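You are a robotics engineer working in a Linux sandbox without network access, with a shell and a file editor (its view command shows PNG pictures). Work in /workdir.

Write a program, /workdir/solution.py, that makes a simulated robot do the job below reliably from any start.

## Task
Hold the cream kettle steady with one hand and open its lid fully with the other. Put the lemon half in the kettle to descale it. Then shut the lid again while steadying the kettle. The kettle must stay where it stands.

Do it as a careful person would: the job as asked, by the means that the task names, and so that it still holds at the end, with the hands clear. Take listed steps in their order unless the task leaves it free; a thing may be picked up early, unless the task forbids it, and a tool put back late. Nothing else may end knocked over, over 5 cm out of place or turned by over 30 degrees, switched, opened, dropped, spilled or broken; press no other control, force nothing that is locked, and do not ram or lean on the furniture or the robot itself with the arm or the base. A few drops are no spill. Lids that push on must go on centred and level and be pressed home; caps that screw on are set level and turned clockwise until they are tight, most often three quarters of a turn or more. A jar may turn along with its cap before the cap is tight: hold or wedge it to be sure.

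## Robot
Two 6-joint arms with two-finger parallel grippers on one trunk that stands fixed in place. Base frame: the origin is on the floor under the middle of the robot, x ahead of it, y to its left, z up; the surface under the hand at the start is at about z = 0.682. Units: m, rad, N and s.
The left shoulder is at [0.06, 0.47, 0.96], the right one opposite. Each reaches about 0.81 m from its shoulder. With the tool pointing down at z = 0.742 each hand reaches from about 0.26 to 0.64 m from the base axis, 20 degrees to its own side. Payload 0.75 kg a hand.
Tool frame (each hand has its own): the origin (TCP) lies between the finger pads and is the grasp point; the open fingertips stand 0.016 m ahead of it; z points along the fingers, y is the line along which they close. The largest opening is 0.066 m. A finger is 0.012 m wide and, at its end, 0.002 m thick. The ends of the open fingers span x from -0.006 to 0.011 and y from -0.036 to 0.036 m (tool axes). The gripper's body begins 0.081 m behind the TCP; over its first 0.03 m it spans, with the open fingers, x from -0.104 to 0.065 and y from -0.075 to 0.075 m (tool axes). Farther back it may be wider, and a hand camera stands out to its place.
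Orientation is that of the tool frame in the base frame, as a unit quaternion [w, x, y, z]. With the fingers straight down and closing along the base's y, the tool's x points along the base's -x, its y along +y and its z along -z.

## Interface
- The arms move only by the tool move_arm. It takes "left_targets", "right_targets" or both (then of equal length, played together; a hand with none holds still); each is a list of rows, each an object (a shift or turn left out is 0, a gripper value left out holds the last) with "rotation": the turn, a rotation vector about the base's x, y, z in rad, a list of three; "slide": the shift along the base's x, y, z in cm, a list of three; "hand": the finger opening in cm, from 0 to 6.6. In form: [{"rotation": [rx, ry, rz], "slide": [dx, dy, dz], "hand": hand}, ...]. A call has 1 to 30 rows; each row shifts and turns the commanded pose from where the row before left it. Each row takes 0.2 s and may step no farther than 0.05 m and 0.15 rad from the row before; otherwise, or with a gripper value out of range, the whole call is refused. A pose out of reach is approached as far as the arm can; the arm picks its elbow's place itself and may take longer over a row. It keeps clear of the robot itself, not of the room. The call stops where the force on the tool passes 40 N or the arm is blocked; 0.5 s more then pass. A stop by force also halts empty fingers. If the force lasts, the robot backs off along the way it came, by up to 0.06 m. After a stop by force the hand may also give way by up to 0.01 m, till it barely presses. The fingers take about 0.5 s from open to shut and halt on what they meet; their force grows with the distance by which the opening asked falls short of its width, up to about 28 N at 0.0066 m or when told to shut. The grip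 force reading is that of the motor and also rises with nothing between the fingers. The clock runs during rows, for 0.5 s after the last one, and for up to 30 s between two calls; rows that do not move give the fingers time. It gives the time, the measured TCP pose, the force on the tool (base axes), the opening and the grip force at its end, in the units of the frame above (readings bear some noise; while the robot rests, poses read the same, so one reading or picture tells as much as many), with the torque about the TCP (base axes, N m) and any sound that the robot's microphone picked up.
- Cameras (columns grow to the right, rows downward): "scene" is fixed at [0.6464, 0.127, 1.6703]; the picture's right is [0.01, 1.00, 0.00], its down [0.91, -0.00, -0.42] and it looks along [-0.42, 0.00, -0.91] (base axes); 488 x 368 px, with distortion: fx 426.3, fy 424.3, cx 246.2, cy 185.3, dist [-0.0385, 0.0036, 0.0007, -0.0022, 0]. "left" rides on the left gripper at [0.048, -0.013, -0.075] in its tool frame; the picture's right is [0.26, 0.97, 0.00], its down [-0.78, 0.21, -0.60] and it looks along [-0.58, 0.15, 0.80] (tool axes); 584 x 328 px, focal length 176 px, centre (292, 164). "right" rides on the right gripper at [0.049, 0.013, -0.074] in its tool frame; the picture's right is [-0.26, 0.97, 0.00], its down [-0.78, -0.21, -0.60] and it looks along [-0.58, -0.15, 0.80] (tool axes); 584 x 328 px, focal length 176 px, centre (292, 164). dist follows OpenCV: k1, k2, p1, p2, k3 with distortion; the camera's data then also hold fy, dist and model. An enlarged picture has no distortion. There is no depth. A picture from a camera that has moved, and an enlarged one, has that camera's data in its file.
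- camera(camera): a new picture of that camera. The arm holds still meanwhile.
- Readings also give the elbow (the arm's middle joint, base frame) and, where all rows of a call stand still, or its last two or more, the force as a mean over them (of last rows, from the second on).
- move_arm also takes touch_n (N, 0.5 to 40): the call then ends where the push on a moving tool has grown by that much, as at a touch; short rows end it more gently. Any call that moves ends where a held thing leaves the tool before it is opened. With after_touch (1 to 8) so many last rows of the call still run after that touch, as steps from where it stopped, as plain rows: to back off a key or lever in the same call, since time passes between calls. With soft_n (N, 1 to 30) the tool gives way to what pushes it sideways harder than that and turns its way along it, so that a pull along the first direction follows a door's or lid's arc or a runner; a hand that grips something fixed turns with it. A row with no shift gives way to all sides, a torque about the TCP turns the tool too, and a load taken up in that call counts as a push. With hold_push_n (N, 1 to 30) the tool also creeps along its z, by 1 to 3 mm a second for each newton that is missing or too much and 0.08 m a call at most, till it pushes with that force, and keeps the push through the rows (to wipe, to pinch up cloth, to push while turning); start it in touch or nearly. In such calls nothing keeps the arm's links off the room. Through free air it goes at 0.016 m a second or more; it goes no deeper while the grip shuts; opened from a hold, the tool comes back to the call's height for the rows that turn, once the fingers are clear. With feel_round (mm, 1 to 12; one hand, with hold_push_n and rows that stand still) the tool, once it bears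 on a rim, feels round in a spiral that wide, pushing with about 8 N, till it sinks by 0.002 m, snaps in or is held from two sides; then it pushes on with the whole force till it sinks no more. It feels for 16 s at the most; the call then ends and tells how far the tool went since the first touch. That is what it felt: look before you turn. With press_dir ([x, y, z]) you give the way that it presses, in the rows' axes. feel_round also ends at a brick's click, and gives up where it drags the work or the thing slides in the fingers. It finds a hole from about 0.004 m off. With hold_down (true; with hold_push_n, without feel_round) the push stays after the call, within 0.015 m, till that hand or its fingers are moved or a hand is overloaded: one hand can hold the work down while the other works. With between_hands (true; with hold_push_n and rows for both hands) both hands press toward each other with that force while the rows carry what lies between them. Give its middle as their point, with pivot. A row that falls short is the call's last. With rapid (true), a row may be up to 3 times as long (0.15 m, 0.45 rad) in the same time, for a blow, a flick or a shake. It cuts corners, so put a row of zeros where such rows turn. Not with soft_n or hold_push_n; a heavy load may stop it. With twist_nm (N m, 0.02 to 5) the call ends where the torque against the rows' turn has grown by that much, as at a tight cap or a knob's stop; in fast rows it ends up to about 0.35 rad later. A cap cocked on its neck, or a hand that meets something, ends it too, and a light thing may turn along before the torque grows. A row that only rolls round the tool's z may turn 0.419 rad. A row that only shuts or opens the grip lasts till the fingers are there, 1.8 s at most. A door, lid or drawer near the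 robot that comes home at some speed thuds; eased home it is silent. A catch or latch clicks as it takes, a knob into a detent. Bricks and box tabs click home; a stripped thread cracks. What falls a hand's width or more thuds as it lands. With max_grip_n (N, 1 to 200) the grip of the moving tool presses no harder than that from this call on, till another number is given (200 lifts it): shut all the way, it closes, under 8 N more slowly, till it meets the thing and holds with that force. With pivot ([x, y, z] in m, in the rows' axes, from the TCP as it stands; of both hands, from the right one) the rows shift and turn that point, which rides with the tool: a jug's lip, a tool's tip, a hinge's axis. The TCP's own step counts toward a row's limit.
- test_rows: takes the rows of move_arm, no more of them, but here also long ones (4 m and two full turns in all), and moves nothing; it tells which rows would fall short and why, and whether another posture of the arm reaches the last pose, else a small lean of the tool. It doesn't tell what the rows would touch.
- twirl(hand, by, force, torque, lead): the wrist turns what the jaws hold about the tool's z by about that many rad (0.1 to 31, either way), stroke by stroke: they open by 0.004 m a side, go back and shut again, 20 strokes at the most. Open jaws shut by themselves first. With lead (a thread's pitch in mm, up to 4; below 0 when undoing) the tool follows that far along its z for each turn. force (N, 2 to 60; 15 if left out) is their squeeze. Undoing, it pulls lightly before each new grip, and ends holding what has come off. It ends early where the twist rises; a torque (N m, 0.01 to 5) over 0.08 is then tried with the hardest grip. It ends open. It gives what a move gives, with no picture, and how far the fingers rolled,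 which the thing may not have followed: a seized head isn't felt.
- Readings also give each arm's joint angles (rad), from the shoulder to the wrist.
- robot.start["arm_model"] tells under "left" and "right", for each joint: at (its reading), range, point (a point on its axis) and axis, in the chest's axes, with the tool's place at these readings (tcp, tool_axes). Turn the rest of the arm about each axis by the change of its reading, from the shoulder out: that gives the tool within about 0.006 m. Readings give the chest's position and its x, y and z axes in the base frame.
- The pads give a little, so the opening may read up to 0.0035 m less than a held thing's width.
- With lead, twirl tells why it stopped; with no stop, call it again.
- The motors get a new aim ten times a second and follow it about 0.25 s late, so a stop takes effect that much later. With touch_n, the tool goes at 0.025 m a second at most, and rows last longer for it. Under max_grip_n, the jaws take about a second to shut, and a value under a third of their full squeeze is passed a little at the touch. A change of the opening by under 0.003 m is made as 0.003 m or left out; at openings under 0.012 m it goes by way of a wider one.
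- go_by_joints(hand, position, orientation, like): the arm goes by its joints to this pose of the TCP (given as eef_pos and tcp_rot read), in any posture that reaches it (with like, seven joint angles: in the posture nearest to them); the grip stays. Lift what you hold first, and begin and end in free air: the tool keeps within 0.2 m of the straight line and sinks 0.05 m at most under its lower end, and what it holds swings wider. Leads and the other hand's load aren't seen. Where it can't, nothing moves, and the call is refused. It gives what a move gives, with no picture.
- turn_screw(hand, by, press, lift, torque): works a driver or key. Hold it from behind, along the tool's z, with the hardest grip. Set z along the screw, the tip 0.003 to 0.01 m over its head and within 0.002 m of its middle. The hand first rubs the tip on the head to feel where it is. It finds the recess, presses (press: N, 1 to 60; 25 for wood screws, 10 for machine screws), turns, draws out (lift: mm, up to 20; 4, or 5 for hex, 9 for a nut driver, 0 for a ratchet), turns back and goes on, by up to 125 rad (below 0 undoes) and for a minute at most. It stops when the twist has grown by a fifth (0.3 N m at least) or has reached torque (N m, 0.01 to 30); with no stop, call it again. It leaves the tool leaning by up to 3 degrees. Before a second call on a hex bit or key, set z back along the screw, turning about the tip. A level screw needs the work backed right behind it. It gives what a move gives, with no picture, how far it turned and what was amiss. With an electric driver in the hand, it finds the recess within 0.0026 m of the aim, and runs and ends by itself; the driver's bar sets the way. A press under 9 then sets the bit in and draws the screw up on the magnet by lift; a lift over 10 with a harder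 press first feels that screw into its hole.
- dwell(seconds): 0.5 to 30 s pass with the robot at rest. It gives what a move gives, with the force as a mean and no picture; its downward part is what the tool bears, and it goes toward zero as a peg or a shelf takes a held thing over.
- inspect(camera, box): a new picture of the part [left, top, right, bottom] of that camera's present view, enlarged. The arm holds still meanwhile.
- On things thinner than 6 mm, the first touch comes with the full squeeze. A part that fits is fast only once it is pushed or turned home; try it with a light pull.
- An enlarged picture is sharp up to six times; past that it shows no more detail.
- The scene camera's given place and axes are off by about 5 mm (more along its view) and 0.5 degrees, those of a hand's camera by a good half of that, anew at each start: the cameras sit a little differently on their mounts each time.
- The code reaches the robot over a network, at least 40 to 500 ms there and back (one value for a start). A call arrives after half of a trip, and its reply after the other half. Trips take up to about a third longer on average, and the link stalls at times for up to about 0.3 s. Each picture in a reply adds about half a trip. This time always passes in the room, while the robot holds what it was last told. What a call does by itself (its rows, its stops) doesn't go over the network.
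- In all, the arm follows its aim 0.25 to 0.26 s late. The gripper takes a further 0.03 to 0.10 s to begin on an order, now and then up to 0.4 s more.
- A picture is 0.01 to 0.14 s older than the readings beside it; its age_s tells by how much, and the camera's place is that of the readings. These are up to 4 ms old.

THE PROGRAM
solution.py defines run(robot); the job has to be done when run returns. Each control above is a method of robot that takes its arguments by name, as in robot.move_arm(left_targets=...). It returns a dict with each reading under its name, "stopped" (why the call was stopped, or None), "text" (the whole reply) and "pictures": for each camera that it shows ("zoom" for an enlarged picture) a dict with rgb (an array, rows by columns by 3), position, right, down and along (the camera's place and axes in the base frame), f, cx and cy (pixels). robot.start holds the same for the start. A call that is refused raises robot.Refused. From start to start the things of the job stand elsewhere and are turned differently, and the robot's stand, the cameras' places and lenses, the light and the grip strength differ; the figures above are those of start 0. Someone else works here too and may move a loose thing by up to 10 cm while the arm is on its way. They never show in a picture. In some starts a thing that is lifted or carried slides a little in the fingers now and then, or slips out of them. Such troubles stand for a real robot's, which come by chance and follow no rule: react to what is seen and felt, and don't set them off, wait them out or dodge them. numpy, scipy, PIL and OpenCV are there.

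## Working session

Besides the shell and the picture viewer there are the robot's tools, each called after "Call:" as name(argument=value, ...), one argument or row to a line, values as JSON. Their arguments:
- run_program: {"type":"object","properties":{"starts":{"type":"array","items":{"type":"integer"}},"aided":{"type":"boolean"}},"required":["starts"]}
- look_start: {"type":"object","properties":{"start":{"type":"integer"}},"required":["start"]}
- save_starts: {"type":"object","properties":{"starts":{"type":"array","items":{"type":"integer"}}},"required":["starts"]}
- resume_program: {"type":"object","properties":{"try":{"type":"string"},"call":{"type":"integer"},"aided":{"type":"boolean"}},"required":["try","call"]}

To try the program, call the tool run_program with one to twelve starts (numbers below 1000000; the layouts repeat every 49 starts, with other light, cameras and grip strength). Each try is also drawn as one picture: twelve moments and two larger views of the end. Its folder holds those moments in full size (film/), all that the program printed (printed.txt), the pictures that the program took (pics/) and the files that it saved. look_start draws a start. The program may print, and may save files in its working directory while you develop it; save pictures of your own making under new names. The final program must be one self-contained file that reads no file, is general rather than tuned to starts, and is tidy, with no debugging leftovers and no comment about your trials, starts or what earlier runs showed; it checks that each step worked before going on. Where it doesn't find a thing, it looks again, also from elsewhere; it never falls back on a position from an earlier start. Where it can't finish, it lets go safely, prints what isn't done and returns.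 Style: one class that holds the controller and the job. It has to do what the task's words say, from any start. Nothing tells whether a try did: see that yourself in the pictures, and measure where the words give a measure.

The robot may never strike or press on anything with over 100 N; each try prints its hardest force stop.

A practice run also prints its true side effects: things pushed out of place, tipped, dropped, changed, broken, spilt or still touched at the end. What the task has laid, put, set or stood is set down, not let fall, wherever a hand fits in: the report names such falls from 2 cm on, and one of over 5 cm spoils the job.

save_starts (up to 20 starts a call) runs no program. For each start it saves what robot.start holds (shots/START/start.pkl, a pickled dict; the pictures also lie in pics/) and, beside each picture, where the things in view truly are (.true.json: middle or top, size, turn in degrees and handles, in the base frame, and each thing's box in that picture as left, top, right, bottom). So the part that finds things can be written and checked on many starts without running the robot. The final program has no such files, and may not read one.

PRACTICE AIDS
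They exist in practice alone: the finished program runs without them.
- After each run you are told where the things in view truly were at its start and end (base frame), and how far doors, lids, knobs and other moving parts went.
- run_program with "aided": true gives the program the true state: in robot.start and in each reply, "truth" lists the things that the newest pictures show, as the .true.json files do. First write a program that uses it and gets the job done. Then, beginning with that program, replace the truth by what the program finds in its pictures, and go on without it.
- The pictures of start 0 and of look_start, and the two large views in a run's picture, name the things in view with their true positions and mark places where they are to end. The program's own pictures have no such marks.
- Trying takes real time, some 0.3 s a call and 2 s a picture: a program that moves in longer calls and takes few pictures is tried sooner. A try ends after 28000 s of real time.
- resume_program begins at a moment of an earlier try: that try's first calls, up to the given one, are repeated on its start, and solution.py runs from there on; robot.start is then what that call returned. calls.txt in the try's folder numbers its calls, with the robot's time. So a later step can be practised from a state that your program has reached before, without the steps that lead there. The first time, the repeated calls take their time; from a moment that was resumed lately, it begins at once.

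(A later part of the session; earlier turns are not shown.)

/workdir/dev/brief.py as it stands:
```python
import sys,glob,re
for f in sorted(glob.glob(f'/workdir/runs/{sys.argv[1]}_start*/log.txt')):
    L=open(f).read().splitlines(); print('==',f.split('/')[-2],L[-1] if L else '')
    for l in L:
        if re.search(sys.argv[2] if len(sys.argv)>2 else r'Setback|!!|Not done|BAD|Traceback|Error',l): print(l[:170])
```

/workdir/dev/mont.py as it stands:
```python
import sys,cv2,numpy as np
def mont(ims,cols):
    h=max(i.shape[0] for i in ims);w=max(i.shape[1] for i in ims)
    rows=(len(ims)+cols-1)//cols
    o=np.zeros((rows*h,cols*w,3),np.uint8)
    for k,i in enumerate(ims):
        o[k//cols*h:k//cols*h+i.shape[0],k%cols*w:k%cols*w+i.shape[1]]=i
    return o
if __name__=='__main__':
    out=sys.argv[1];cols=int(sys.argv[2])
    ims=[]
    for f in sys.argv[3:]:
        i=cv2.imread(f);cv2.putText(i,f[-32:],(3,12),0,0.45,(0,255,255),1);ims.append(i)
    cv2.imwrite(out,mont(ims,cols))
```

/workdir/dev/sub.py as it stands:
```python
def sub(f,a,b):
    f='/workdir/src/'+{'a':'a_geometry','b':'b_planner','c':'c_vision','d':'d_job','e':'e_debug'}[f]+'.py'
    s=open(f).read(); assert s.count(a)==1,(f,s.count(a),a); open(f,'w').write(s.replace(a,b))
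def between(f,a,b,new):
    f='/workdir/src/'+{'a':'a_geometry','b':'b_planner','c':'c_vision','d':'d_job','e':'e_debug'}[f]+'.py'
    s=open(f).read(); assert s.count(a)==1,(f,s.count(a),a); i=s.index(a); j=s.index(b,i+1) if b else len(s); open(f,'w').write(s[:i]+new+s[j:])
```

Call:
run_program(
  starts=[0,1,5,7,12,15,19,29,36,40,44,48],
  aided=true,
)

```text
start 0: the program ran to its end; ended at 242 s after 169 calls; force stops 0; side effects: none; picture: runs/023_start0/film.png
truly, at the start (base frame, m): kettle middle [0.421, 0.137, 0.78], turned -147.0 degrees; kettle lid middle [0.444, 0.152, 0.881], turned to -0.0 degrees (shut 0.0, open 82.0); lemon half middle [0.467, -0.033, 0.695], turned 85.0 degrees; lid middle [0.52, 0.365, 0.777], turned -81.0 degrees; kettle switch middle [0.348, 0.205, 0.704], turned to -0.0 degrees (shut 0.0, open 14.0)
truly, at the end (base frame, m): kettle middle [0.422, 0.138, 0.78], turned -145.0 degrees; kettle lid middle [0.446, 0.153, 0.881], turned to -0.0 degrees (shut 0.0, open 82.0); lid middle [0.52, 0.365, 0.777], turned -81.0 degrees; apricot jam jar middle [0.52, 0.365, 0.731], turned -81.0 degrees; slice of bread middle [0.449, 0.56, 0.694]
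truly, parts that move: kettle lid turns from 0 (shut) to 82 (open) degrees: -0 at the start, -0 to 81.9 on the way, -0 at the end; kettle switch turns from 0 (shut) to 14 (open) degrees: -0 at the start, -0 to -0 on the way, 0 at the end; toaster browning dial turns from 0 (shut) to 180 (open) degrees: 90 at the start, 90 to 90 on the way, 90 at the end
Done.
real 828 s, robot 242 s

start 1: the program ran to its end; ended at 250 s after 177 calls; force stops 0; side effects: none; picture: runs/023_start1/film.png
truly, at the start (base frame, m): kettle middle [0.472, 0.083, 0.78], turned 3.0 degrees; kettle lid middle [0.444, 0.083, 0.881], turned to -0.0 degrees (shut 0.0, open 82.0); lemon half middle [0.399, -0.261, 0.695], turned 134.0 degrees; lid middle [0.57, 0.265, 0.777], turned -81.0 degrees; kettle switch middle [0.501, -0.012, 0.704], turned to -0.0 degrees (shut 0.0, open 14.0)
truly, at the end (base frame, m): kettle middle [0.471, 0.088, 0.78], turned -4.0 degrees; kettle lid middle [0.443, 0.09, 0.881], turned to -0.0 degrees (shut 0.0, open 82.0); lemon half middle [0.451, 0.101, 0.709], turned -78.0 degrees
truly, parts that move: kettle lid turns from 0 (shut) to 82 (open) degrees: -0 at the start, -0 to 81.9 on the way, -0 at the end; kettle switch turns from 0 (shut) to 14 (open) degrees: -0 at the start, -0 to -0 on the way, 0 at the end; toaster lever slides from 0 (shut) to 60 (open) mm: -0 at the start, -0 to -0 on the way, -0 at the end; toaster browning dial turns from 0 (shut) to 180 (open) degrees: 90 at the start, 90 to 90 on the way, 90 at the end
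Done.
real 930 s, robot 250 s

start 5: the program ran to its end; ended at 275 s after 195 calls; force stops 0; side effects: none; picture: runs/023_start5/film.png
truly, at the start (base frame, m): kettle middle [0.476, 0.042, 0.78], turned 84.0 degrees; kettle lid middle [0.473, 0.014, 0.881], turned to -0.0 degrees (shut 0.0, open 82.0); lemon half middle [0.551, -0.177, 0.695], turned -69.0 degrees
truly, at the end (base frame, m): kettle middle [0.475, 0.042, 0.78], turned 85.0 degrees; kettle lid middle [0.472, 0.015, 0.881], turned to -0.0 degrees (shut 0.0, open 82.0); lid middle [0.57, 0.315, 0.777], turned -81.0 degrees
truly, parts that move: kettle lid turns from 0 (shut) to 82 (open) degrees: -0 at the start, -0 to 82 on the way, -0 at the end; toaster browning dial turns from 0 (shut) to 180 (open) degrees: 90 at the start, 90 to 90 on the way, 90 at the end; kettle switch turns from 0 (shut) to 14 (open) degrees: -0 at the start, -0 to -0 on the way, 0 at the end; toaster lever slides from 0 (shut) to 60 (open) mm: -0 at the start, -0 to -0 on the way, -0 at the end; match box lid turns from 0 (shut) to 88 (open) degrees: -0 at the start, -0 to -0 on the way, -0 at the end; igniter button slides from 0 (shut) to 4 (open) mm: -0 at the start, -0 to -0 on the way, -0 at the end
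Done.
real 984 s, robot 274 s

start 7: the program ran to its end; ended at 239 s after 180 calls; force stops 0; side effects: none; picture: runs/023_start7/film.png
truly, at the start (base frame, m): kettle middle [0.372, 0.121, 0.78], turned 173.0 degrees; kettle lid middle [0.4, 0.117, 0.881], turned to -0.0 degrees (shut 0.0, open 82.0); lemon half middle [0.343, -0.124, 0.695], turned -176.0 degrees; kettle switch middle [0.36, 0.22, 0.704], turned to -0.0 degrees (shut 0.0, open 14.0); lid middle [0.52, 0.365, 0.777], turned -81.0 degrees; apricot jam jar middle [0.52, 0.365, 0.731], turned -81.0 degrees
truly, at the end (base frame, m): kettle middle [0.379, 0.117, 0.78], turned 175.0 degrees; kettle lid middle [0.407, 0.114, 0.881], turned to -0.0 degrees (shut 0.0, open 82.0); lid middle [0.52, 0.365, 0.777], turned -81.0 degrees; slice of bread middle [0.449, 0.56, 0.694]; apricot jam jar middle [0.52, 0.365, 0.731], turned -81.0 degrees
truly, parts that move: kettle lid turns from 0 (shut) to 82 (open) degrees: -0 at the start, -0 to 82 on the way, -0 at the end; kettle switch turns from 0 (shut) to 14 (open) degrees: -0 at the start, -0 to -0 on the way, 0 at the end; toaster browning dial turns from 0 (shut) to 180 (open) degrees: 90 at the start, 90 to 90 on the way, 90 at the end; igniter button slides from 0 (shut) to 4 (open) mm: -0 at the start, -0 to -0 on the way, -0 at the end; match box lid turns from 0 (shut) to 88 (open) degrees: -0 at the start, -0 to -0 on the way, -0 at the end
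Done.
real 806 s, robot 239 s

start 12: the program ran to its end; ended at 307 s after 193 calls; force stops 0; side effects: none; picture: runs/023_start12/film.png
truly, at the start (base frame, m): kettle middle [0.507, 0.018, 0.78], turned 178.0 degrees; kettle lid middle [0.535, 0.017, 0.881], turned to -0.0 degrees (shut 0.0, open 82.0); lemon half middle [0.533, -0.156, 0.695], turned 130.0 degrees; lid middle [0.52, 0.215, 0.777], turned -81.0 degrees; kettle switch middle [0.486, 0.115, 0.704], turned to -0.0 degrees (shut 0.0, open 14.0); apricot jam jar middle [0.52, 0.215, 0.731], turned -81.0 degrees
truly, at the end (base frame, m): kettle middle [0.511, 0.016, 0.78], turned -180.0 degrees; kettle lid middle [0.539, 0.016, 0.881], turned to -0.0 degrees (shut 0.0, open 82.0); bread tray middle [0.45, 0.48, 0.704], turned -90.0 degrees; slice of bread middle [0.449, 0.41, 0.694]; toaster browning dial middle [0.573, 0.44, 0.751], turned to 90.0 degrees (shut 0.0, open 180.0); slice of bread middle [0.449, 0.55, 0.694]
truly, parts that move: kettle lid turns from 0 (shut) to 82 (open) degrees: -0 at the start, -0 to 82 on the way, -0 at the end; kettle switch turns from 0 (shut) to 14 (open) degrees: -0 at the start, -0 to -0 on the way, 0 at the end; toaster browning dial turns from 0 (shut) to 180 (open) degrees: 90 at the start, 90 to 90 on the way, 90 at the end; toaster lever slides from 0 (shut) to 60 (open) mm: -0 at the start, -0 to -0 on the way, -0 at the end; igniter button slides from 0 (shut) to 4 (open) mm: -0 at the start, -0 to -0 on the way, -0 at the end; match box lid turns from 0 (shut) to 88 (open) degrees: -0 at the start, -0 to -0 on the way, -0 at the end
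Done.
real 1005 s, robot 307 s

start 15: the program ran to its end; ended at 283 s after 196 calls; force stops 0; side effects: none; picture: runs/023_start15/film.png
truly, at the start (base frame, m): kettle middle [0.413, 0.096, 0.78], turned -124.0 degrees; kettle lid middle [0.43, 0.119, 0.881], turned to -0.0 degrees (shut 0.0, open 82.0); lemon half middle [0.443, -0.097, 0.695], turned -18.0 degrees; kettle switch middle [0.32, 0.13, 0.704], turned to -0.0 degrees (shut 0.0, open 14.0); lid middle [0.52, 0.315, 0.777], turned -81.0 degrees; apricot jam jar middle [0.52, 0.315, 0.731], turned -81.0 degrees
truly, at the end (base frame, m): kettle middle [0.412, 0.097, 0.78], turned -122.0 degrees; kettle lid middle [0.428, 0.121, 0.881], turned to -0.0 degrees (shut 0.0, open 82.0); lid middle [0.52, 0.315, 0.777], turned -81.0 degrees; slice of bread middle [0.449, 0.51, 0.694]
truly, parts that move: kettle lid turns from 0 (shut) to 82 (open) degrees: -0 at the start, -0 to 82 on the way, -0 at the end; kettle switch turns from 0 (shut) to 14 (open) degrees: -0 at the start, -0 to -0 on the way, 0 at the end; toaster browning dial turns from 0 (shut) to 180 (open) degrees: 90 at the start, 90 to 90 on the way, 90 at the end; left ring knob turns from 0 (shut) to 160 (open) degrees: 0 at the start, 0 to 0 on the way, 0 at the end; toaster lever slides from 0 (shut) to 60 (open) mm: -0 at the start, -0 to -0 on the way, -0 at the end
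Setback with the lemon: the right hand lost its hold
Done.
real 932 s, robot 283 s

start 19: the program ran to its end; ended at 446 s after 272 calls; force stops 1, the hardest at 40 N; side effects: none; picture: runs/023_start19/film.png
truly, at the start (base frame, m): kettle middle [0.478, -0.073, 0.78], turned -95.0 degrees; kettle lid middle [0.481, -0.045, 0.881], turned to -0.0 degrees (shut 0.0, open 82.0); lemon half middle [0.368, -0.248, 0.695], turned -156.0 degrees; kettle switch middle [0.38, -0.088, 0.704], turned to -0.0 degrees (shut 0.0, open 14.0); lid middle [0.47, 0.265, 0.777], turned -81.0 degrees; apricot jam jar middle [0.47, 0.265, 0.731], turned -81.0 degrees
truly, at the end (base frame, m): kettle middle [0.479, -0.073, 0.78], turned -95.0 degrees; kettle lid middle [0.482, -0.045, 0.881], turned to -0.0 degrees (shut 0.0, open 82.0); lid middle [0.47, 0.265, 0.777], turned -81.0 degrees; slice of bread middle [0.399, 0.46, 0.694]; bread tray middle [0.4, 0.53, 0.704], turned -90.0 degrees; lid middle [0.58, 0.31, 0.777], turned -75.0 degrees
truly, parts that move: kettle lid turns from 0 (shut) to 82 (open) degrees: -0 at the start, -0 to 82 on the way, -0 at the end; kettle switch turns from 0 (shut) to 14 (open) degrees: -0 at the start, -0 to -0 on the way, 0 at the end; toaster browning dial turns from 0 (shut) to 180 (open) degrees: 90 at the start, 90 to 90 on the way, 90 at the end; toaster lever slides from 0 (shut) to 60 (open) mm: -0 at the start, -0 to -0 on the way, -0 at the end; igniter button slides from 0 (shut) to 4 (open) mm: -0 at the start, -0 to -0 on the way, -0 at the end; match box lid turns from 0 (shut) to 88 (open) degrees: -0 at the start, -0 to -0 on the way, -0 at the end
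Setback with the lemon: the right hand lost its hold
Setback with the lemon: the right hand lost its hold
Setback with the lemon: the right hand lost its hold
Done.
real 1294 s, robot 446 s

start 29: the program ran to its end; ended at 251 s after 173 calls; force stops 0; side effects: none; picture: runs/023_start29/film.png
truly, at the start (base frame, m): kettle middle [0.476, 0.038, 0.78], turned -93.0 degrees; kettle lid middle [0.477, 0.066, 0.881], turned to -0.0 degrees (shut 0.0, open 82.0); lemon half middle [0.326, -0.073, 0.695], turned 156.0 degrees; lid middle [0.52, 0.265, 0.777], turned -81.0 degrees; kettle switch middle [0.378, 0.018, 0.704], turned to -0.0 degrees (shut 0.0, open 14.0); apricot jam jar middle [0.52, 0.265, 0.731], turned -81.0 degrees; lid middle [0.63, 0.31, 0.777], turned -75.0 degrees
truly, at the end (base frame, m): kettle middle [0.477, 0.039, 0.78], turned -93.0 degrees; kettle lid middle [0.479, 0.067, 0.881], turned to -0.0 degrees (shut 0.0, open 82.0); lid middle [0.52, 0.265, 0.777], turned -81.0 degrees; bread tray middle [0.45, 0.53, 0.704], turned -90.0 degrees
truly, parts that move: kettle lid turns from 0 (shut) to 82 (open) degrees: -0 at the start, -0 to 82 on the way, -0 at the end; kettle switch turns from 0 (shut) to 14 (open) degrees: -0 at the start, -0 to -0 on the way, 0 at the end; toaster browning dial turns from 0 (shut) to 180 (open) degrees: 90 at the start, 90 to 90 on the way, 90 at the end; toaster lever slides from 0 (shut) to 60 (open) mm: -0 at the start, -0 to -0 on the way, -0 at the end; igniter button slides from 0 (shut) to 4 (open) mm: -0 at the start, -0 to -0 on the way, -0 at the end; match box lid turns from 0 (shut) to 88 (open) degrees: -0 at the start, -0 to -0 on the way, -0 at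 the end
Done.
real 872 s, robot 251 s

start 36: the program ran to its end; ended at 301 s after 174 calls; force stops 0; side effects: none; picture: runs/023_start36/film.png
truly, at the start (base frame, m): kettle middle [0.423, 0.164, 0.78], turned 152.0 degrees; kettle lid middle [0.448, 0.15, 0.881], turned to -0.0 degrees (shut 0.0, open 82.0); lemon half middle [0.5, -0.066, 0.695], turned -69.0 degrees; lid middle [0.52, 0.365, 0.777], turned -81.0 degrees; lid middle [0.63, 0.41, 0.777], turned -76.0 degrees; apricot jam jar middle [0.52, 0.365, 0.731], turned -81.0 degrees; kettle switch middle [0.448, 0.26, 0.704], turned to -0.0 degrees (shut 0.0, open 14.0); strawberry jam jar middle [0.63, 0.41, 0.731], turned -76.0 degrees; slice of bread middle [0.449, 0.56, 0.694]; toaster lever middle [0.67, 0.601, 0.808], slid to -0.0 (shut 0.0, open 0.06); wire hen ornament middle [0.775, 0.41, 0.874], turned -90.0 degrees
truly, at the end (base frame, m): kettle middle [0.424, 0.164, 0.78], turned 152.0 degrees; kettle lid middle [0.449, 0.15, 0.881], turned to -0.0 degrees (shut 0.0, open 82.0); lid middle [0.52, 0.365, 0.777], turned -81.0 degrees; apricot jam jar middle [0.52, 0.365, 0.731], turned -81.0 degrees; slice of bread middle [0.449, 0.56, 0.694]
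truly, parts that move: kettle lid turns from 0 (shut) to 82 (open) degrees: -0 at the start, -0 to 82 on the way, -0 at the end; kettle switch turns from 0 (shut) to 14 (open) degrees: -0 at the start, -0 to -0 on the way, 0 at the end; toaster lever slides from 0 (shut) to 60 (open) mm: -0 at the start, -0 to -0 on the way, -0 at the end; toaster browning dial turns from 0 (shut) to 180 (open) degrees: 90 at the start, 90 to 90 on the way, 90 at the end; match box lid turns from 0 (shut) to 88 (open) degrees: -0 at the start, -0 to -0 on the way, -0 at the end
Done.
real 981 s, robot 300 s

start 40: the program ran to its end; ended at 188 s after 96 calls; force stops 0; side effects: none; picture: runs/023_start40/film.png
truly, at the start (base frame, m): kettle middle [0.425, 0.071, 0.78], turned -97.0 degrees; kettle lid middle [0.429, 0.099, 0.881], turned to -0.0 degrees (shut 0.0, open 82.0); lemon half middle [0.519, -0.125, 0.695], turned -72.0 degrees; kettle switch middle [0.327, 0.058, 0.704], turned to -0.0 degrees (shut 0.0, open 14.0); lid middle [0.57, 0.315, 0.777], turned -81.0 degrees
truly, at the end (base frame, m): kettle middle [0.426, 0.071, 0.78], turned -97.0 degrees; kettle lid middle [0.424, 0.049, 0.938], turned to 81.8 degrees (shut 0.0, open 82.0); lemon half middle [0.602, -0.089, 0.695], turned -74.0 degrees; lid middle [0.57, 0.315, 0.777], turned -81.0 degrees
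truly, parts that move: kettle lid turns from 0 (shut) to 82 (open) degrees: -0 at the start, -0 to 82 on the way, 81.8 at the end; kettle switch turns from 0 (shut) to 14 (open) degrees: -0 at the start, -0 to -0 on the way, 0 at the end; toaster browning dial turns from 0 (shut) to 180 (open) degrees: 90 at the start, 90 to 90 on the way, 90 at the end; toaster lever slides from 0 (shut) to 60 (open) mm: -0 at the start, -0 to -0 on the way, -0 at the end; igniter button slides from 0 (shut) to 4 (open) mm: -0 at the start, -0 to -0 on the way, -0 at the end
Setback while trying to put the lemon half in the kettle: the lemon is out of reach
Setback while trying to put the lemon half in the kettle: the lemon is out of reach
Setback while trying to put the lemon half in the kettle: the lemon is out of reach
Setback while trying to put the lemon half in the kettle: the lemon is out of reach
Setback while trying to put the lemon half in the kettle: the lemon is out of reach
Setback while trying to put the lemon half in the kettle: the lemon is out of reach
Not done: put the lemon half in the kettle, shut the lid, move the hands clear
real 637 s, robot 112 s

start 44: the program ran to its end; ended at 284 s after 188 calls; force stops 0; side effects: none; picture: runs/023_start44/film.png
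truly, at the start (base frame, m): kettle middle [0.423, 0.128, 0.78], turned -10.0 degrees; kettle lid middle [0.396, 0.133, 0.881], turned to -0.0 degrees (shut 0.0, open 82.0); lemon half middle [0.432, -0.034, 0.695], turned 89.0 degrees; kettle switch middle [0.43, 0.028, 0.704], turned to -0.0 degrees (shut 0.0, open 14.0)
truly, at the end (base frame, m): kettle middle [0.424, 0.128, 0.78], turned -9.0 degrees; kettle lid middle [0.396, 0.133, 0.881], turned to -0.0 degrees (shut 0.0, open 82.0); lid middle [0.52, 0.365, 0.777], turned -81.0 degrees; apricot jam jar middle [0.52, 0.365, 0.731], turned -81.0 degrees; slice of bread middle [0.449, 0.56, 0.694]
truly, parts that move: kettle lid turns from 0 (shut) to 82 (open) degrees: -0 at the start, -0 to 82 on the way, -0 at the end; kettle switch turns from 0 (shut) to 14 (open) degrees: -0 at the start, -0 to -0 on the way, 0 at the end; igniter button slides from 0 (shut) to 4 (open) mm: -0 at the start, -0 to -0 on the way, -0 at the end; match box lid turns from 0 (shut) to 88 (open) degrees: -0 at the start, -0 to -0 on the way, -0 at the end
Done.
real 974 s, robot 284 s

start 48: the program ran to its end; ended at 250 s after 187 calls; force stops 0; side effects: none; picture: runs/023_start48/film.png
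truly, at the start (base frame, m): kettle middle [0.436, 0.169, 0.78], turned 139.0 degrees; kettle lid middle [0.457, 0.151, 0.881], turned to -0.0 degrees (shut 0.0, open 82.0); lemon half middle [0.43, -0.104, 0.695], turned 151.0 degrees; kettle switch middle [0.481, 0.258, 0.704], turned to -0.0 degrees (shut 0.0, open 14.0); lid middle [0.57, 0.365, 0.777], turned -81.0 degrees; apricot jam jar middle [0.57, 0.365, 0.731], turned -81.0 degrees
truly, at the end (base frame, m): kettle middle [0.439, 0.168, 0.78], turned 139.0 degrees; kettle lid middle [0.46, 0.15, 0.881], turned to -0.0 degrees (shut 0.0, open 82.0); lid middle [0.57, 0.365, 0.777], turned -81.0 degrees
truly, parts that move: kettle lid turns from 0 (shut) to 82 (open) degrees: -0 at the start, -0 to 82 on the way, -0 at the end; kettle switch turns from 0 (shut) to 14 (open) degrees: -0 at the start, -0 to -0 on the way, 0 at the end; match box lid turns from 0 (shut) to 88 (open) degrees: -0 at the start, -0 to -0 on the way, -0 at the end
Done.
real 799 s, robot 250 s
```

```bash
cd /workdir && cp -r src src_023 && python dev/brief.py 023 && grep -n "plan\|TRUE after\|see.*L\b" runs/023_start40/log.txt | cut -c1-200 | sed -n 1,45p
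```

```text
== 023_start0 real 828 s, robot 242 s
  223    !!  ['heard: click'] {'left': 24, 'right': 13}
== 023_start1 real 930 s, robot 250 s
    6  see 4 left 0.33 n56 s1 BAD K [0.436 0.078 0.036] lid 0.0 L [0. 0. 0. 0. 0.] [0. 0. 0. 0. 0. 0.]
  228    !!  ['heard: click'] {'left': 15, 'right': 26}
== 023_start12 real 1005 s, robot 307 s
    7  see 4 left 0.22 n56 s0 BAD K [0.528 0.021 3.114] lid 0.0 L [0. 0. 0. 0. 0.] [-0.  0.  0.  0.  0.  0.]
  112   see 18 right 0.00 n64 s0 BAD K [0.538 0.016 3.115] lid 82.0 L [ 0.531 -0.152  0.     0.     0.   ] [ -6.   2.  -7.  37.  19. -51.]
  247    !! refused [-0.529  0.145  2.122  0.246 -0.705  0.838] [-0.668  0.384  2.172  0.329 -1.423  1.15 ] it found no way there; nothing moved
  253    see 39 left 0.30 n103 s8 BAD lw0.35 K [0.54  0.017 3.111] lid 81.8 L [ 0.472 -0.253  0.025 -0.003  1.   ] [ -4. -15.  20.   5.  -0.  26.]
  283    !!  ['heard: click'] {'left': 33, 'right': 14}
== 023_start15 real 932 s, robot 283 s
    6  see 4 left 0.12 n56 s1 BAD K [0.43  0.126 4.118] lid 0.0 L [0. 0. 0. 0. 0.] [ 0.  0.  0. -0.  0.  0.]
  112   !! stopped in row 18 (right hand): the held thing left the tool; the commanded [] {'left': 3, 'right': 3}
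Setback with the lemon: the right hand lost its hold
  264    !!  ['heard: click'] {'left': 24, 'right': 12}
  269   see 41 left 0.33 n124 s12 BAD lw0.22 K [0.433 0.116 4.129] lid 2.7 L [ 0.339 -0.092 -0.19   0.117  1.   ] [-15.  11. -29.   6.  -8. -14.]
== 023_start19 real 1294 s, robot 446 s
    6  see 4 left 0.07 n56 s0 BAD K [ 0.477 -0.036  4.613] lid 0.0 L [0. 0. 0. 0. 0.] [-0. -0. -0. -0. -0. -0.]
  143   !! stopped in row 9 (right hand): the held thing left the tool; the commanded  [] {'left': 4, 'right': 1}
Setback with the lemon: the right hand lost its hold
  190   !! stopped in row 19 (right hand): the held thing left the tool; the commanded [] {'left': 1, 'right': 3}
Setback with the lemon: the right hand lost its hold
  229   !! stopped in row 18 (right hand): the held thing left the tool; the commanded [] {'left': 1, 'right': 3}
Setback with the lemon: the right hand lost its hold
  424    !! stopped in row 2 (left hand): the force on the tool passed its limit at 40  ['heard: click'] {'left': 2, 'right': 4}
== 023_start29 real 872 s, robot 251 s
  227    !!  ['heard: click'] {'left': 21, 'right': 14}
== 023_start36 real 981 s, robot 300 s
    6  see 4 left 0.23 n56 s3 BAD K [0.439 0.15  2.662] lid 0.0 L [0. 0. 0. 0. 0.] [-0.  0. -0.  0. -0. -0.]
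  224    !! refused [ 0.901  0.035  1.696  0.485  0.056 -1.545] [ 1.298  0.339  1.552  0.731 -0.658 -2.295] it found no way there; nothing moved
  224    !! refused [ 0.901  0.035  1.696  0.485  0.056 -1.545] [ 1.298  0.339  1.552  0.731 -0.658 -2.295] it found no way there; nothing moved
  275    !!  ['heard: click'] {'left': 22, 'right': 13}
== 023_start40 real 637 s, robot 112 s
    6  see 4 left 0.16 n56 s1 BAD K [0.432 0.101 4.599] lid -0.0 L [0. 0. 0. 0. 0.] [ 0.  0. -0.  0.  0. -0.]
   10  see 5 right 0.26 n56 s4 BAD K [0.432 0.101 4.599] lid -0.0 L [0. 0. 0. 0. 0.] [-0.  0.  0. -0. -0.  0.]
  107   see 17 right 0.01 n61 s6 BAD K [0.431 0.102 4.592] lid 82.0 L [ 0.522 -0.123  0.     0.     0.   ] [ -2.  18.  -0. -34.  35. -37.]
Setback while trying to put the lemon half in the kettle: the lemon is out of reach
Setback while trying to put the lemon half in the kettle: the lemon is out of reach
Setback while trying to put the lemon half in the kettle: the lemon is out of reach
Setback while trying to put the lemon half in the kettle: the lemon is out of reach
Setback while trying to put the lemon half in the kettle: the lemon is out of reach
Setback while trying to put the lemon half in the kettle: the lemon is out of reach
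Not done: put the lemon half in the kettle, shut the lid, move the hands clear
== 023_start44 real 974 s, robot 284 s
   80  see 14 scene 0.82 n19 s0 BAD K [0.387 0.139 6.124] lid 82.0 L [ 0.421 -0.026  0.    -0.     0.   ] 
  108   see 19 right 0.00 n63 s0 BAD K [0.387 0.138 6.125] lid 82.0 L [ 0.424 -0.027  0.     0.     0.   ] [-16.  -7.   9.  64. -17.  -5.]
  258    !!  ['heard: click'] {'left': 15, 'right': 12}
== 023_start48 real 799 s, robot 250 s
   87   see 18 right 0.00 n61 s0 BAD K [0.464 0.143 2.444] lid 82.0 L [ 0.434 -0.108  0.     0.     0.   ] [  8.  -4.  -2. -28.  11.  25.]
  230    !!  ['heard: click'] {'left': 14, 'right': 13}
== 023_start5 real 984 s, robot 274 s
    7  see 4 left 0.13 n56 s0 BAD K [0.474 0.01  1.49 ] lid 0.0 L [0. 0. 0. 0. 0.] [0. 0. 0. 0. 0. 0.]
  149   see 26 right 0.21 n110 s1 BAD K [0.478 0.011 1.497] lid 82.0 L [ 0.534 -0.131  0.071 -0.026  1.   ] [-8. -2. -3. 11. -7. 25.]
  149   see 26 right 0.25 n63 s6 BAD K [0.478 0.01  1.498] lid 82.0 L [ 0.539 -0.125 -0.    -0.    -0.   ] [-11.  -5.   2.   7.   1.  24.]
  161   see 30 right 0.21 n111 s0 BAD K [0.478 0.011 1.497] lid 82.0 L [ 0.535 -0.131  0.099 -0.074  1.   ] [-9. -3. -3. 12. -6. 24.]
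  161   see 30 right 0.28 n63 s6 BAD K [0.478 0.01  1.498] lid 82.0 L [ 0.537 -0.127 -0.    -0.    -0.   ] [-12.  -2.   3.   7.   1.  24.]
  174   see 34 right 0.21 n111 s0 BAD K [0.478 0.01  1.498] lid 82.0 L [ 0.535 -0.131  0.112 -0.098  1.   ] [-9. -3. -2. 13. -6. 23.]
  256    !!  ['heard: click'] {'left': 13, 'right': 26}
== 023_start7 real 806 s, robot 239 s
    5  see 4 left 0.27 n56 s5 BAD K [0.417 0.113 3.007] lid -0.0 L [0. 0. 0. 0. 0.] [ 0. -0.  0. -0.  0. -0.]
  219    !!  ['heard: click'] {'left': 34, 'right': 14}
1:    0  see 1 left 0.57 n56 s0 ok K [0. 0. 0.] lid 0.0 L [0. 0. 0. 0. 0.] [-0. -0. -0.  0.  0.  0.]
2:    0  see 2 right 0.62 n56 s1 ok K [0. 0. 0.] lid 0.0 L [0. 0. 0. 0. 0.] [ 0.  0. -0.  0.  0.  0.]
3:    0  see 3 scene 0.52 n212 s1 ok lw0.77 K [0.432 0.101 4.599] lid -0.0 L [0. 0. 0. 0. 0.] 
4:    6  see 4 left 0.16 n56 s1 BAD K [0.432 0.101 4.599] lid -0.0 L [0. 0. 0. 0. 0.] [ 0.  0. -0.  0.  0. -0.]
5:   10  see 5 right 0.26 n56 s4 BAD K [0.432 0.101 4.599] lid -0.0 L [0. 0. 0. 0. 0.] [-0.  0.  0. -0. -0.  0.]
6:   10  see 7 scene 0.53 n317 s1 ok lw0.63 K [0.432 0.101 4.594] lid -0.0 L [0. 0. 0. 0. 0.] 
7:   10  see 8 scene 0.53 n318 s0 ok lw0.63 K [0.432 0.1   4.593] lid 0.1 L [0. 0. 0. 0. 0.] 
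10:   10    plan right 0.9 {'at': 16.0, 'azimuth': 352.5, 'elevation': 12.0, 'flip': 1.0, 'roll': 0.0, 'shy': -0.003}
12:   29    see 9 right 0.40 n217 s1 ok lw0.42 K [0.432 0.1   4.592] lid -0.2 L [0. 0. 0. 0. 0.] [  2.   3.   1. -28.   6. -30.]
14:   32    see 10 right 0.39 n202 s1 ok lw0.33 K [0.432 0.1   4.592] lid -0.8 L [0. 0. 0. 0. 0.] [  1.   6.  -0. -27.   9. -32.]
18:   38   TRUE after hold_kettle K [0.426, 0.071] -97.0 tilt 0 lid -0.0 L [0.519, -0.125, 0.695] tilt 0
22:   45    see 11 left 0.42 n129 s2 ok lw0.39 K [0.431 0.1   4.601] lid -1.6 L [0. 0. 0. 0. 0.] [  3.  -0.  -1.   1. -30. -12.]
24:   48    see 12 left 0.38 n132 s3 ok lw0.34 K [0.431 0.1   4.598] lid -1.4 L [0. 0. 0. 0. 0.] [  0.   1.  -3.  -4. -27.   2.]
27:   52   TRUE after grip_knob K [0.426, 0.071] -97.0 tilt 0 lid 0.0 L [0.519, -0.125, 0.695] tilt 0
32:   56   TRUE after free_catch K [0.426, 0.071] -97.0 tilt 0 lid 5.7 L [0.519, -0.125, 0.695] tilt 0
43:   84   see 13 scene 0.50 n276 s1 ok lw0.33 K [0.432 0.101 4.585] lid 82.1 L [0. 0. 0. 0. 0.] 
44:   84  TRUE after open_lid K [0.426, 0.071] -97.0 tilt 0 lid 81.9 L [0.519, -0.125, 0.695] tilt 0
45:   84  see 14 scene 0.80 n28 s2 ok K [0.431 0.102 4.587] lid 82.0 L [ 0.518 -0.126  0.     0.     0.   ] 
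46:   84  see 15 scene 0.69 n30 s2 ok K [0.431 0.103 4.588] lid 82.0 L [ 0.52  -0.123 -0.     0.    -0.   ] 
49:  100  see 16 scene 0.48 n309 s0 ok lw0.32 K [0.431 0.103 4.588] lid 82.2 L [ 0.52  -0.123  0.     0.     0.   ] 
51:  100   plan right 18.3 {'place': 4.0, 'azimuth': 270.0, 'flip': -1.0, 'elevation': 48.0, 'dip': 8.0, 'roll': -180.0, 'x': 0.378, 'y': -0.052}
53:  107   see 17 right 0.01 n61 s6 BAD K [0.431 0.102 4.592] lid 82.0 L [ 0.522 -0.123  0.     0.     0.   ] [ -2.  18.  -0. -34.  35. -37.]
54:  107   see 17 right 0.76 n64 s5 ok K [0.431 0.102 4.586] lid 82.0 L [ 0.577 -0.097 -0.     0.    -0.   ] [ 10.  -2.  -1. -22.  -3. -31.]
55:  107  TRUE after pick_lemon K [0.426, 0.071] -97.0 tilt 0 lid 81.8 L [0.602, -0.089, 0.695] tilt 0
56:  112  see 18 scene 0.67 n62 s1 ok K [0.431 0.102 4.586] lid 82.0 L [ 0.601 -0.087  0.     0.     0.   ] 
57:  112  see 19 scene 0.65 n62 s2 ok K [0.43  0.103 4.587] lid 82.0 L [ 0.602 -0.088  0.     0.     0.   ] 
60:  112   see 20 scene 0.47 n309 s0 ok lw0.34 K [0.43  0.103 4.589] lid 82.0 L [ 0.603 -0.088  0.     0.     0.   ] 
61:  112   see 21 scene 0.47 n309 s1 ok lw0.34 K [0.43  0.103 4.587] lid 82.2 L [ 0.602 -0.088  0.     0.     0.   ] 
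62:  112  TRUE after recover K [0.426, 0.071] -97.0 tilt 0 lid 81.8 L [0.602, -0.089, 0.695] tilt 0
63:  112  see 22 scene 0.66 n62 s1 ok K [0.43  0.103 4.587] lid 82.0 L [ 0.601 -0.087  0.     0.     0.   ] 
64:  112  see 23 scene 0.67 n62 s1 ok K [0.43  0.103 4.588] lid 82.0 L [ 0.602 -0.088  0.     0.     0.   ] 
67:  112   see 24 scene 0.47 n309 s0 ok lw0.34 K [0.429 0.103 4.589] lid 82.0 L [ 0.602 -0.088  0.     0.     0.   ] 
68:  112   see 25 scene 0.47 n309 s1 ok lw0.34 K [0.43  0.103 4.587] lid 82.3 L [ 0.602 -0.088  0.     0.     0.   ] 
69:  112  TRUE after recover K [0.426, 0.071] -97.0 tilt 0 lid 81.8 L [0.602, -0.089, 0.695] tilt 0
70:  112  see 26 scene 0.67 n62 s1 ok K [0.429 0.103 4.587] lid 82.0 L [ 0.601 -0.087  0.     0.     0.   ] 
71:  112  see 27 scene 0.67 n62 s1 ok K [0.429 0.103 4.587] lid 82.0 L [ 0.602 -0.088  0.     0.     0.   ] 
74:  112   see 28 scene 0.47 n309 s0 ok lw0.35 K [0.428 0.103 4.589] lid 82.0 L [ 0.602 -0.088  0.     0.     0.   ] 
75:  112   see 29 scene 0.46 n309 s0 ok lw0.32 K [0.429 0.103 4.587] lid 82.2 L [ 0.602 -0.088  0.     0.     0.   ] 
76:  112  TRUE after recover K [0.426, 0.071] -97.0 tilt 0 lid 81.8 L [0.602, -0.089, 0.695] tilt 0
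77:  112  see 30 scene 0.68 n62 s1 ok K [0.429 0.103 4.587] lid 82.0 L [ 0.6   -0.087  0.     0.     0.   ] 
78:  112  see 31 scene 0.67 n62 s1 ok K [0.428 0.103 4.588] lid 82.0 L [ 0.601 -0.088 -0.     0.    -0.   ] 
81:  112   see 32 scene 0.47 n309 s0 ok lw0.35 K [0.428 0.103 4.589] lid 82.0 L [ 0.601 -0.088 -0.     0.    -0.   ] 
82:  112   see 33 scene 0.47 n309 s0 ok lw0.33 K [0.429 0.103 4.587] lid 82.2 L [ 0.601 -0.088 -0.     0.    -0.   ] 
83:  112  TRUE after recover K [0.426, 0.071] -97.0 tilt 0 lid 81.8 L [0.602, -0.089, 0.695] tilt 0
84:  112  see 34 scene 0.68 n62 s1 ok K [0.428 0.103 4.587] lid 82.0 L [ 0.6   -0.087  0.     0.     0.   ] 
```

View /workdir/runs/023_start19/film.png

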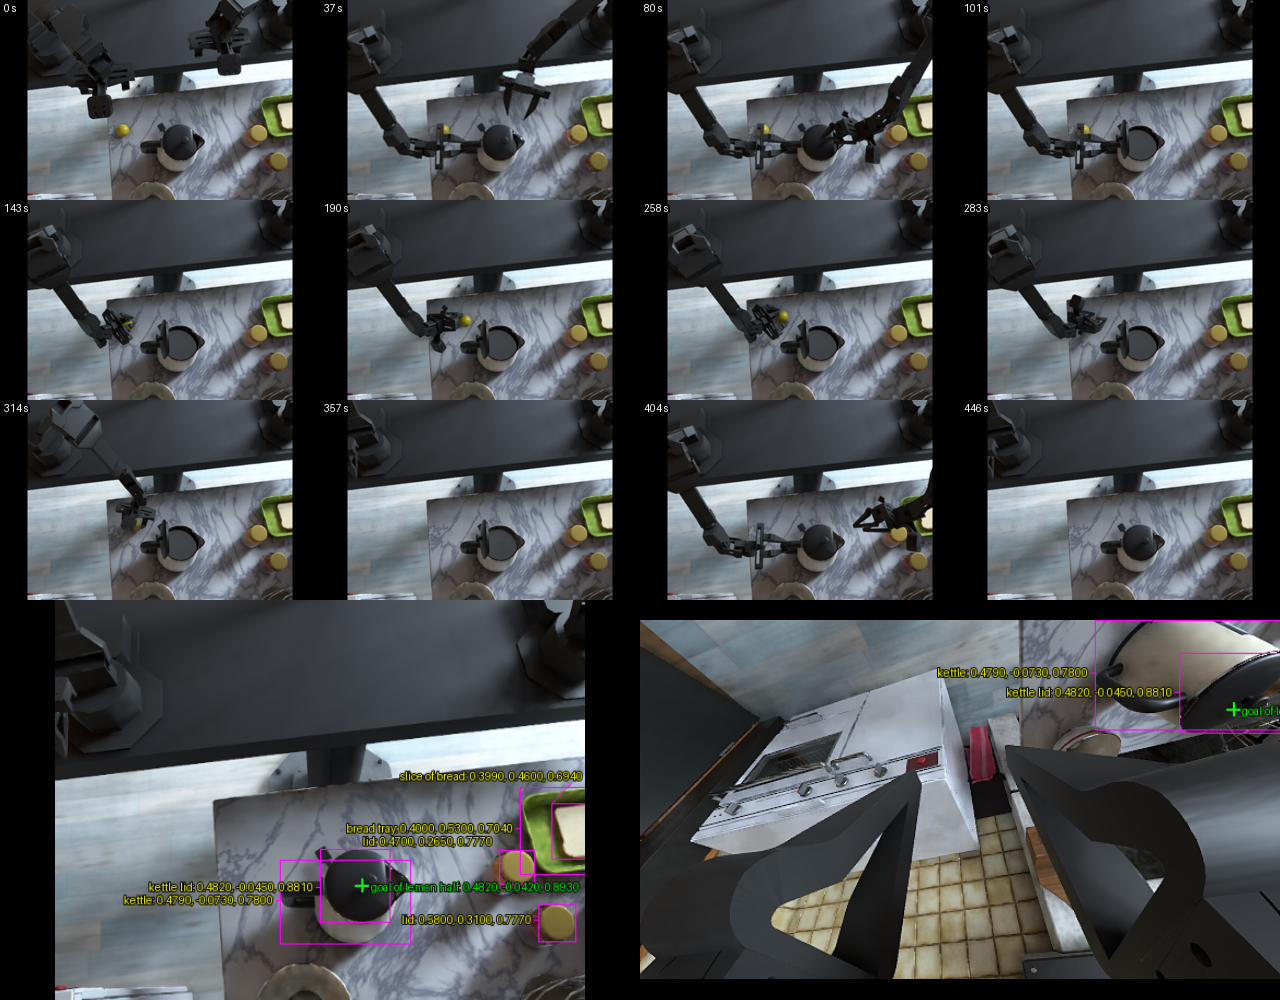

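```bash
cd /workdir && for s in 1 7; do echo == $s; grep "TRUE" runs/023_start$s/log.txt | awk '{k=$0; sub(/ lid.*/,"",k); sub(/.* K /,"",k); if(k!=p) print; p=k}' | cut -c1-150; grep "plan" runs/023_start$s/log.txt | head -3| cut -c1-220; done; echo; grep -n "plan right.*place\|gap r 0.0 \|!!\|TRUE after shift\|TRUE after pick" runs/023_start19/log.txt runs/023_start15/log.txt | cut -d: -f3- | cut -c1-190; python dev/mont.py /tmp/a.png 2 runs/023_start5/v{25,26,34,38}.jpg
```

```text
== 1
   31   TRUE after hold_kettle K [0.473, 0.083] 2.0 tilt 0 lid -0.0 L [0.399, -0.261, 0.695] tilt 0
   50   TRUE after free_catch K [0.473, 0.083] 1.0 tilt 0 lid 12.7 L [0.399, -0.261, 0.695] tilt 0
   51   TRUE  K [0.472, 0.082] 2.0 tilt 0 lid 9.4 L [0.399, -0.261, 0.695] tilt 0
   71    TRUE  K [0.472, 0.083] 2.0 tilt 0 lid 2.9 L [0.399, -0.261, 0.695] tilt 0
   79    TRUE  K [0.472, 0.088] -3.0 tilt 0 lid 78.4 L [0.399, -0.261, 0.695] tilt 0
   83   TRUE after lift_with_finger K [0.472, 0.088] -4.0 tilt 0 lid 81.9 L [0.399, -0.261, 0.695] tilt 0
  223   TRUE after grip_knob K [0.471, 0.088] -4.0 tilt 0 lid 2.8 L [0.452, 0.101, 0.709] tilt 180
   10    plan left 2.3 {'at': 8.0, 'azimuth': 90.0, 'elevation': 24.0, 'flip': -1.0, 'roll': 0.0, 'shy': -0.003}
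   57    plan right 4.0 {'pitch': 38.0, 'skew': 12.0, 'last_pitch': 42.0, 'veer': 15.0, 'roll': 30.0, 'lever': 0.055, 'aside': 0.0, 'gap': 0.05, 'flip': 1.0}
   89   plan right 7.5 {'place': 18.0, 'azimuth': 180.0, 'flip': 1.0, 'elevation': 44.0, 'dip': 0.0, 'roll': 180.0, 'x': 0.466, 'y': -0.198}
== 7
   30   TRUE after hold_kettle K [0.371, 0.121] 173.0 tilt 0 lid -0.0 L [0.343, -0.124, 0.695] tilt 0
   38   TRUE after grip_knob K [0.372, 0.121] 173.0 tilt 0 lid -0.0 L [0.343, -0.124, 0.695] tilt 0
   45   TRUE after free_catch K [0.378, 0.115] 172.0 tilt 0 lid 11.4 L [0.343, -0.124, 0.695] tilt 0
   50   TRUE  K [0.376, 0.117] 173.0 tilt 2 lid 28.6 L [0.343, -0.124, 0.695] tilt 0
   53   TRUE  K [0.376, 0.119] 174.0 tilt 2 lid 45.7 L [0.343, -0.124, 0.695] tilt 0
   56   TRUE  K [0.376, 0.12] 175.0 tilt 3 lid 63.3 L [0.343, -0.124, 0.695] tilt 0
   69  TRUE after open_lid K [0.379, 0.116] 173.0 tilt 0 lid 81.9 L [0.343, -0.124, 0.695] tilt 0
  199   TRUE after grip_knob K [0.379, 0.116] 174.0 tilt 0 lid 82.0
  219   TRUE after press_home K [0.379, 0.117] 175.0 tilt 0 lid -0.0
    9    plan right 1.3 {'at': 22.0, 'azimuth': 90.0, 'elevation': 24.0, 'flip': 1.0, 'roll': 0.0, 'shy': -0.003}
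   88   plan right 12.4 {'place': 8.0, 'azimuth': 270.0, 'flip': 1.0, 'elevation': 44.0, 'dip': 0.0, 'roll': -180.0, 'x': 0.358, 'y': -0.062}
  125   plan right 0.2 {'azimuth': 0.0, 'elevation': 85.0, 'flip': 1.0}

   29    gap r 0.0 -> 0.0203 30.9
  116   plan right 13.5 {'place': 24.0, 'azimuth': 300.0, 'flip': -1.0, 'elevation': 48.0, 'dip': 8.0, 'roll': -180.0, 'x': 0.319, 'y': -0.162}
  139   gap r 0.0 -> 0.0478 8.3
  139  TRUE after pick_lemon K [0.479, -0.073] -95.0 tilt 0 lid 81.8 L [0.37, -0.247, 0.695] tilt 0
  143   !! stopped in row 9 (right hand): the held thing left the tool; the commanded  [] {'left': 4, 'right': 1}
  143  TRUE after shift_lemon K [0.479, -0.073] -95.0 tilt 0 lid 81.8 L [0.353, -0.228, 0.695] tilt 0
  152   plan right 13.3 {'place': 24.0, 'azimuth': 300.0, 'flip': -1.0, 'elevation': 48.0, 'dip': 8.0, 'roll': -180.0, 'x': 0.321, 'y': -0.162}
  177   gap r 0.0 -> 0.0488 8.4
  177  TRUE after pick_lemon K [0.479, -0.073] -95.0 tilt 0 lid 81.8 L [0.355, -0.227, 0.695] tilt 0
  190   !! stopped in row 19 (right hand): the held thing left the tool; the commanded [] {'left': 1, 'right': 3}
  190  TRUE after shift_lemon K [0.479, -0.073] -95.0 tilt 0 lid 81.8 L [0.339, -0.153, 0.695] tilt 0
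  198   plan right 13.9 {'place': 24.0, 'azimuth': 300.0, 'flip': -1.0, 'elevation': 48.0, 'dip': 8.0, 'roll': -180.0, 'x': 0.321, 'y': -0.162}
  224   gap r 0.0 -> 0.0475 7.8
  224  TRUE after pick_lemon K [0.479, -0.073] -95.0 tilt 0 lid 81.8 L [0.341, -0.153, 0.695] tilt 0
  229   !! stopped in row 18 (right hand): the held thing left the tool; the commanded [] {'left': 1, 'right': 3}
  229  TRUE after shift_lemon K [0.479, -0.073] -95.0 tilt 0 lid 81.8 L [0.32, -0.163, 0.695] tilt 0
  238   plan right 12.8 {'place': 24.0, 'azimuth': 300.0, 'flip': -1.0, 'elevation': 48.0, 'dip': 8.0, 'roll': -180.0, 'x': 0.321, 'y': -0.162}
  262   gap r 0.0 -> 0.048 7.7
  262  TRUE after pick_lemon K [0.479, -0.073] -95.0 tilt 0 lid 81.8 L [0.321, -0.162, 0.695] tilt 0
  283  TRUE after shift_lemon K [0.479, -0.073] -95.0 tilt 0 lid 81.8 L [0.356, -0.194, 0.696] tilt 156
  313   gap r 0.0 -> 0.0465 7.5
  313  TRUE after pick_lemon K [0.479, -0.073] -95.0 tilt 0 lid 81.8 L [0.356, -0.189, 0.695] tilt 167
  370    gap r 0.0 -> 0.0203 31.2
  424    !! stopped in row 2 (left hand): the force on the tool passed its limit at 40  ['heard: click'] {'left': 2, 'right': 4}
   33    gap r 0.0 -> 0.0207 33.3
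   92   plan right 14.2 {'place': 4.0, 'azimuth': 270.0, 'flip': 1.0, 'elevation': 44.0, 'dip': 0.0, 'roll': -180.0, 'x': 0.324, 'y': -0.056}
  107   gap r 0.0 -> 0.0485 8.2
  107  TRUE after pick_lemon K [0.413, 0.096] -124.0 tilt 0 lid 81.8 L [0.445, -0.097, 0.695] tilt 0
  112   !! stopped in row 18 (right hand): the held thing left the tool; the commanded [] {'left': 3, 'right': 3}
  112  TRUE after shift_lemon K [0.413, 0.096] -124.0 tilt 0 lid 81.8 L [0.363, -0.087, 0.695] tilt 0
  121   plan right 13.1 {'place': 4.0, 'azimuth': 270.0, 'flip': 1.0, 'elevation': 44.0, 'dip': 0.0, 'roll': -180.0, 'x': 0.324, 'y': -0.052}
  140   gap r 0.0 -> 0.0485 7.3
  140  TRUE after pick_lemon K [0.413, 0.096] -124.0 tilt 0 lid 81.8 L [0.365, -0.088, 0.695] tilt 0
  159  TRUE after shift_lemon K [0.413, 0.096] -124.0 tilt 0 lid 81.8 L [0.335, -0.098, 0.696] tilt 149
  185  TRUE after pick_lemon K [0.413, 0.096] -124.0 tilt 0 lid 81.8 L [0.335, -0.089, 0.695] tilt 167
  230    gap r 0.0 -> 0.0207 32.8
  264    !!  ['heard: click'] {'left': 24, 'right': 12}
```

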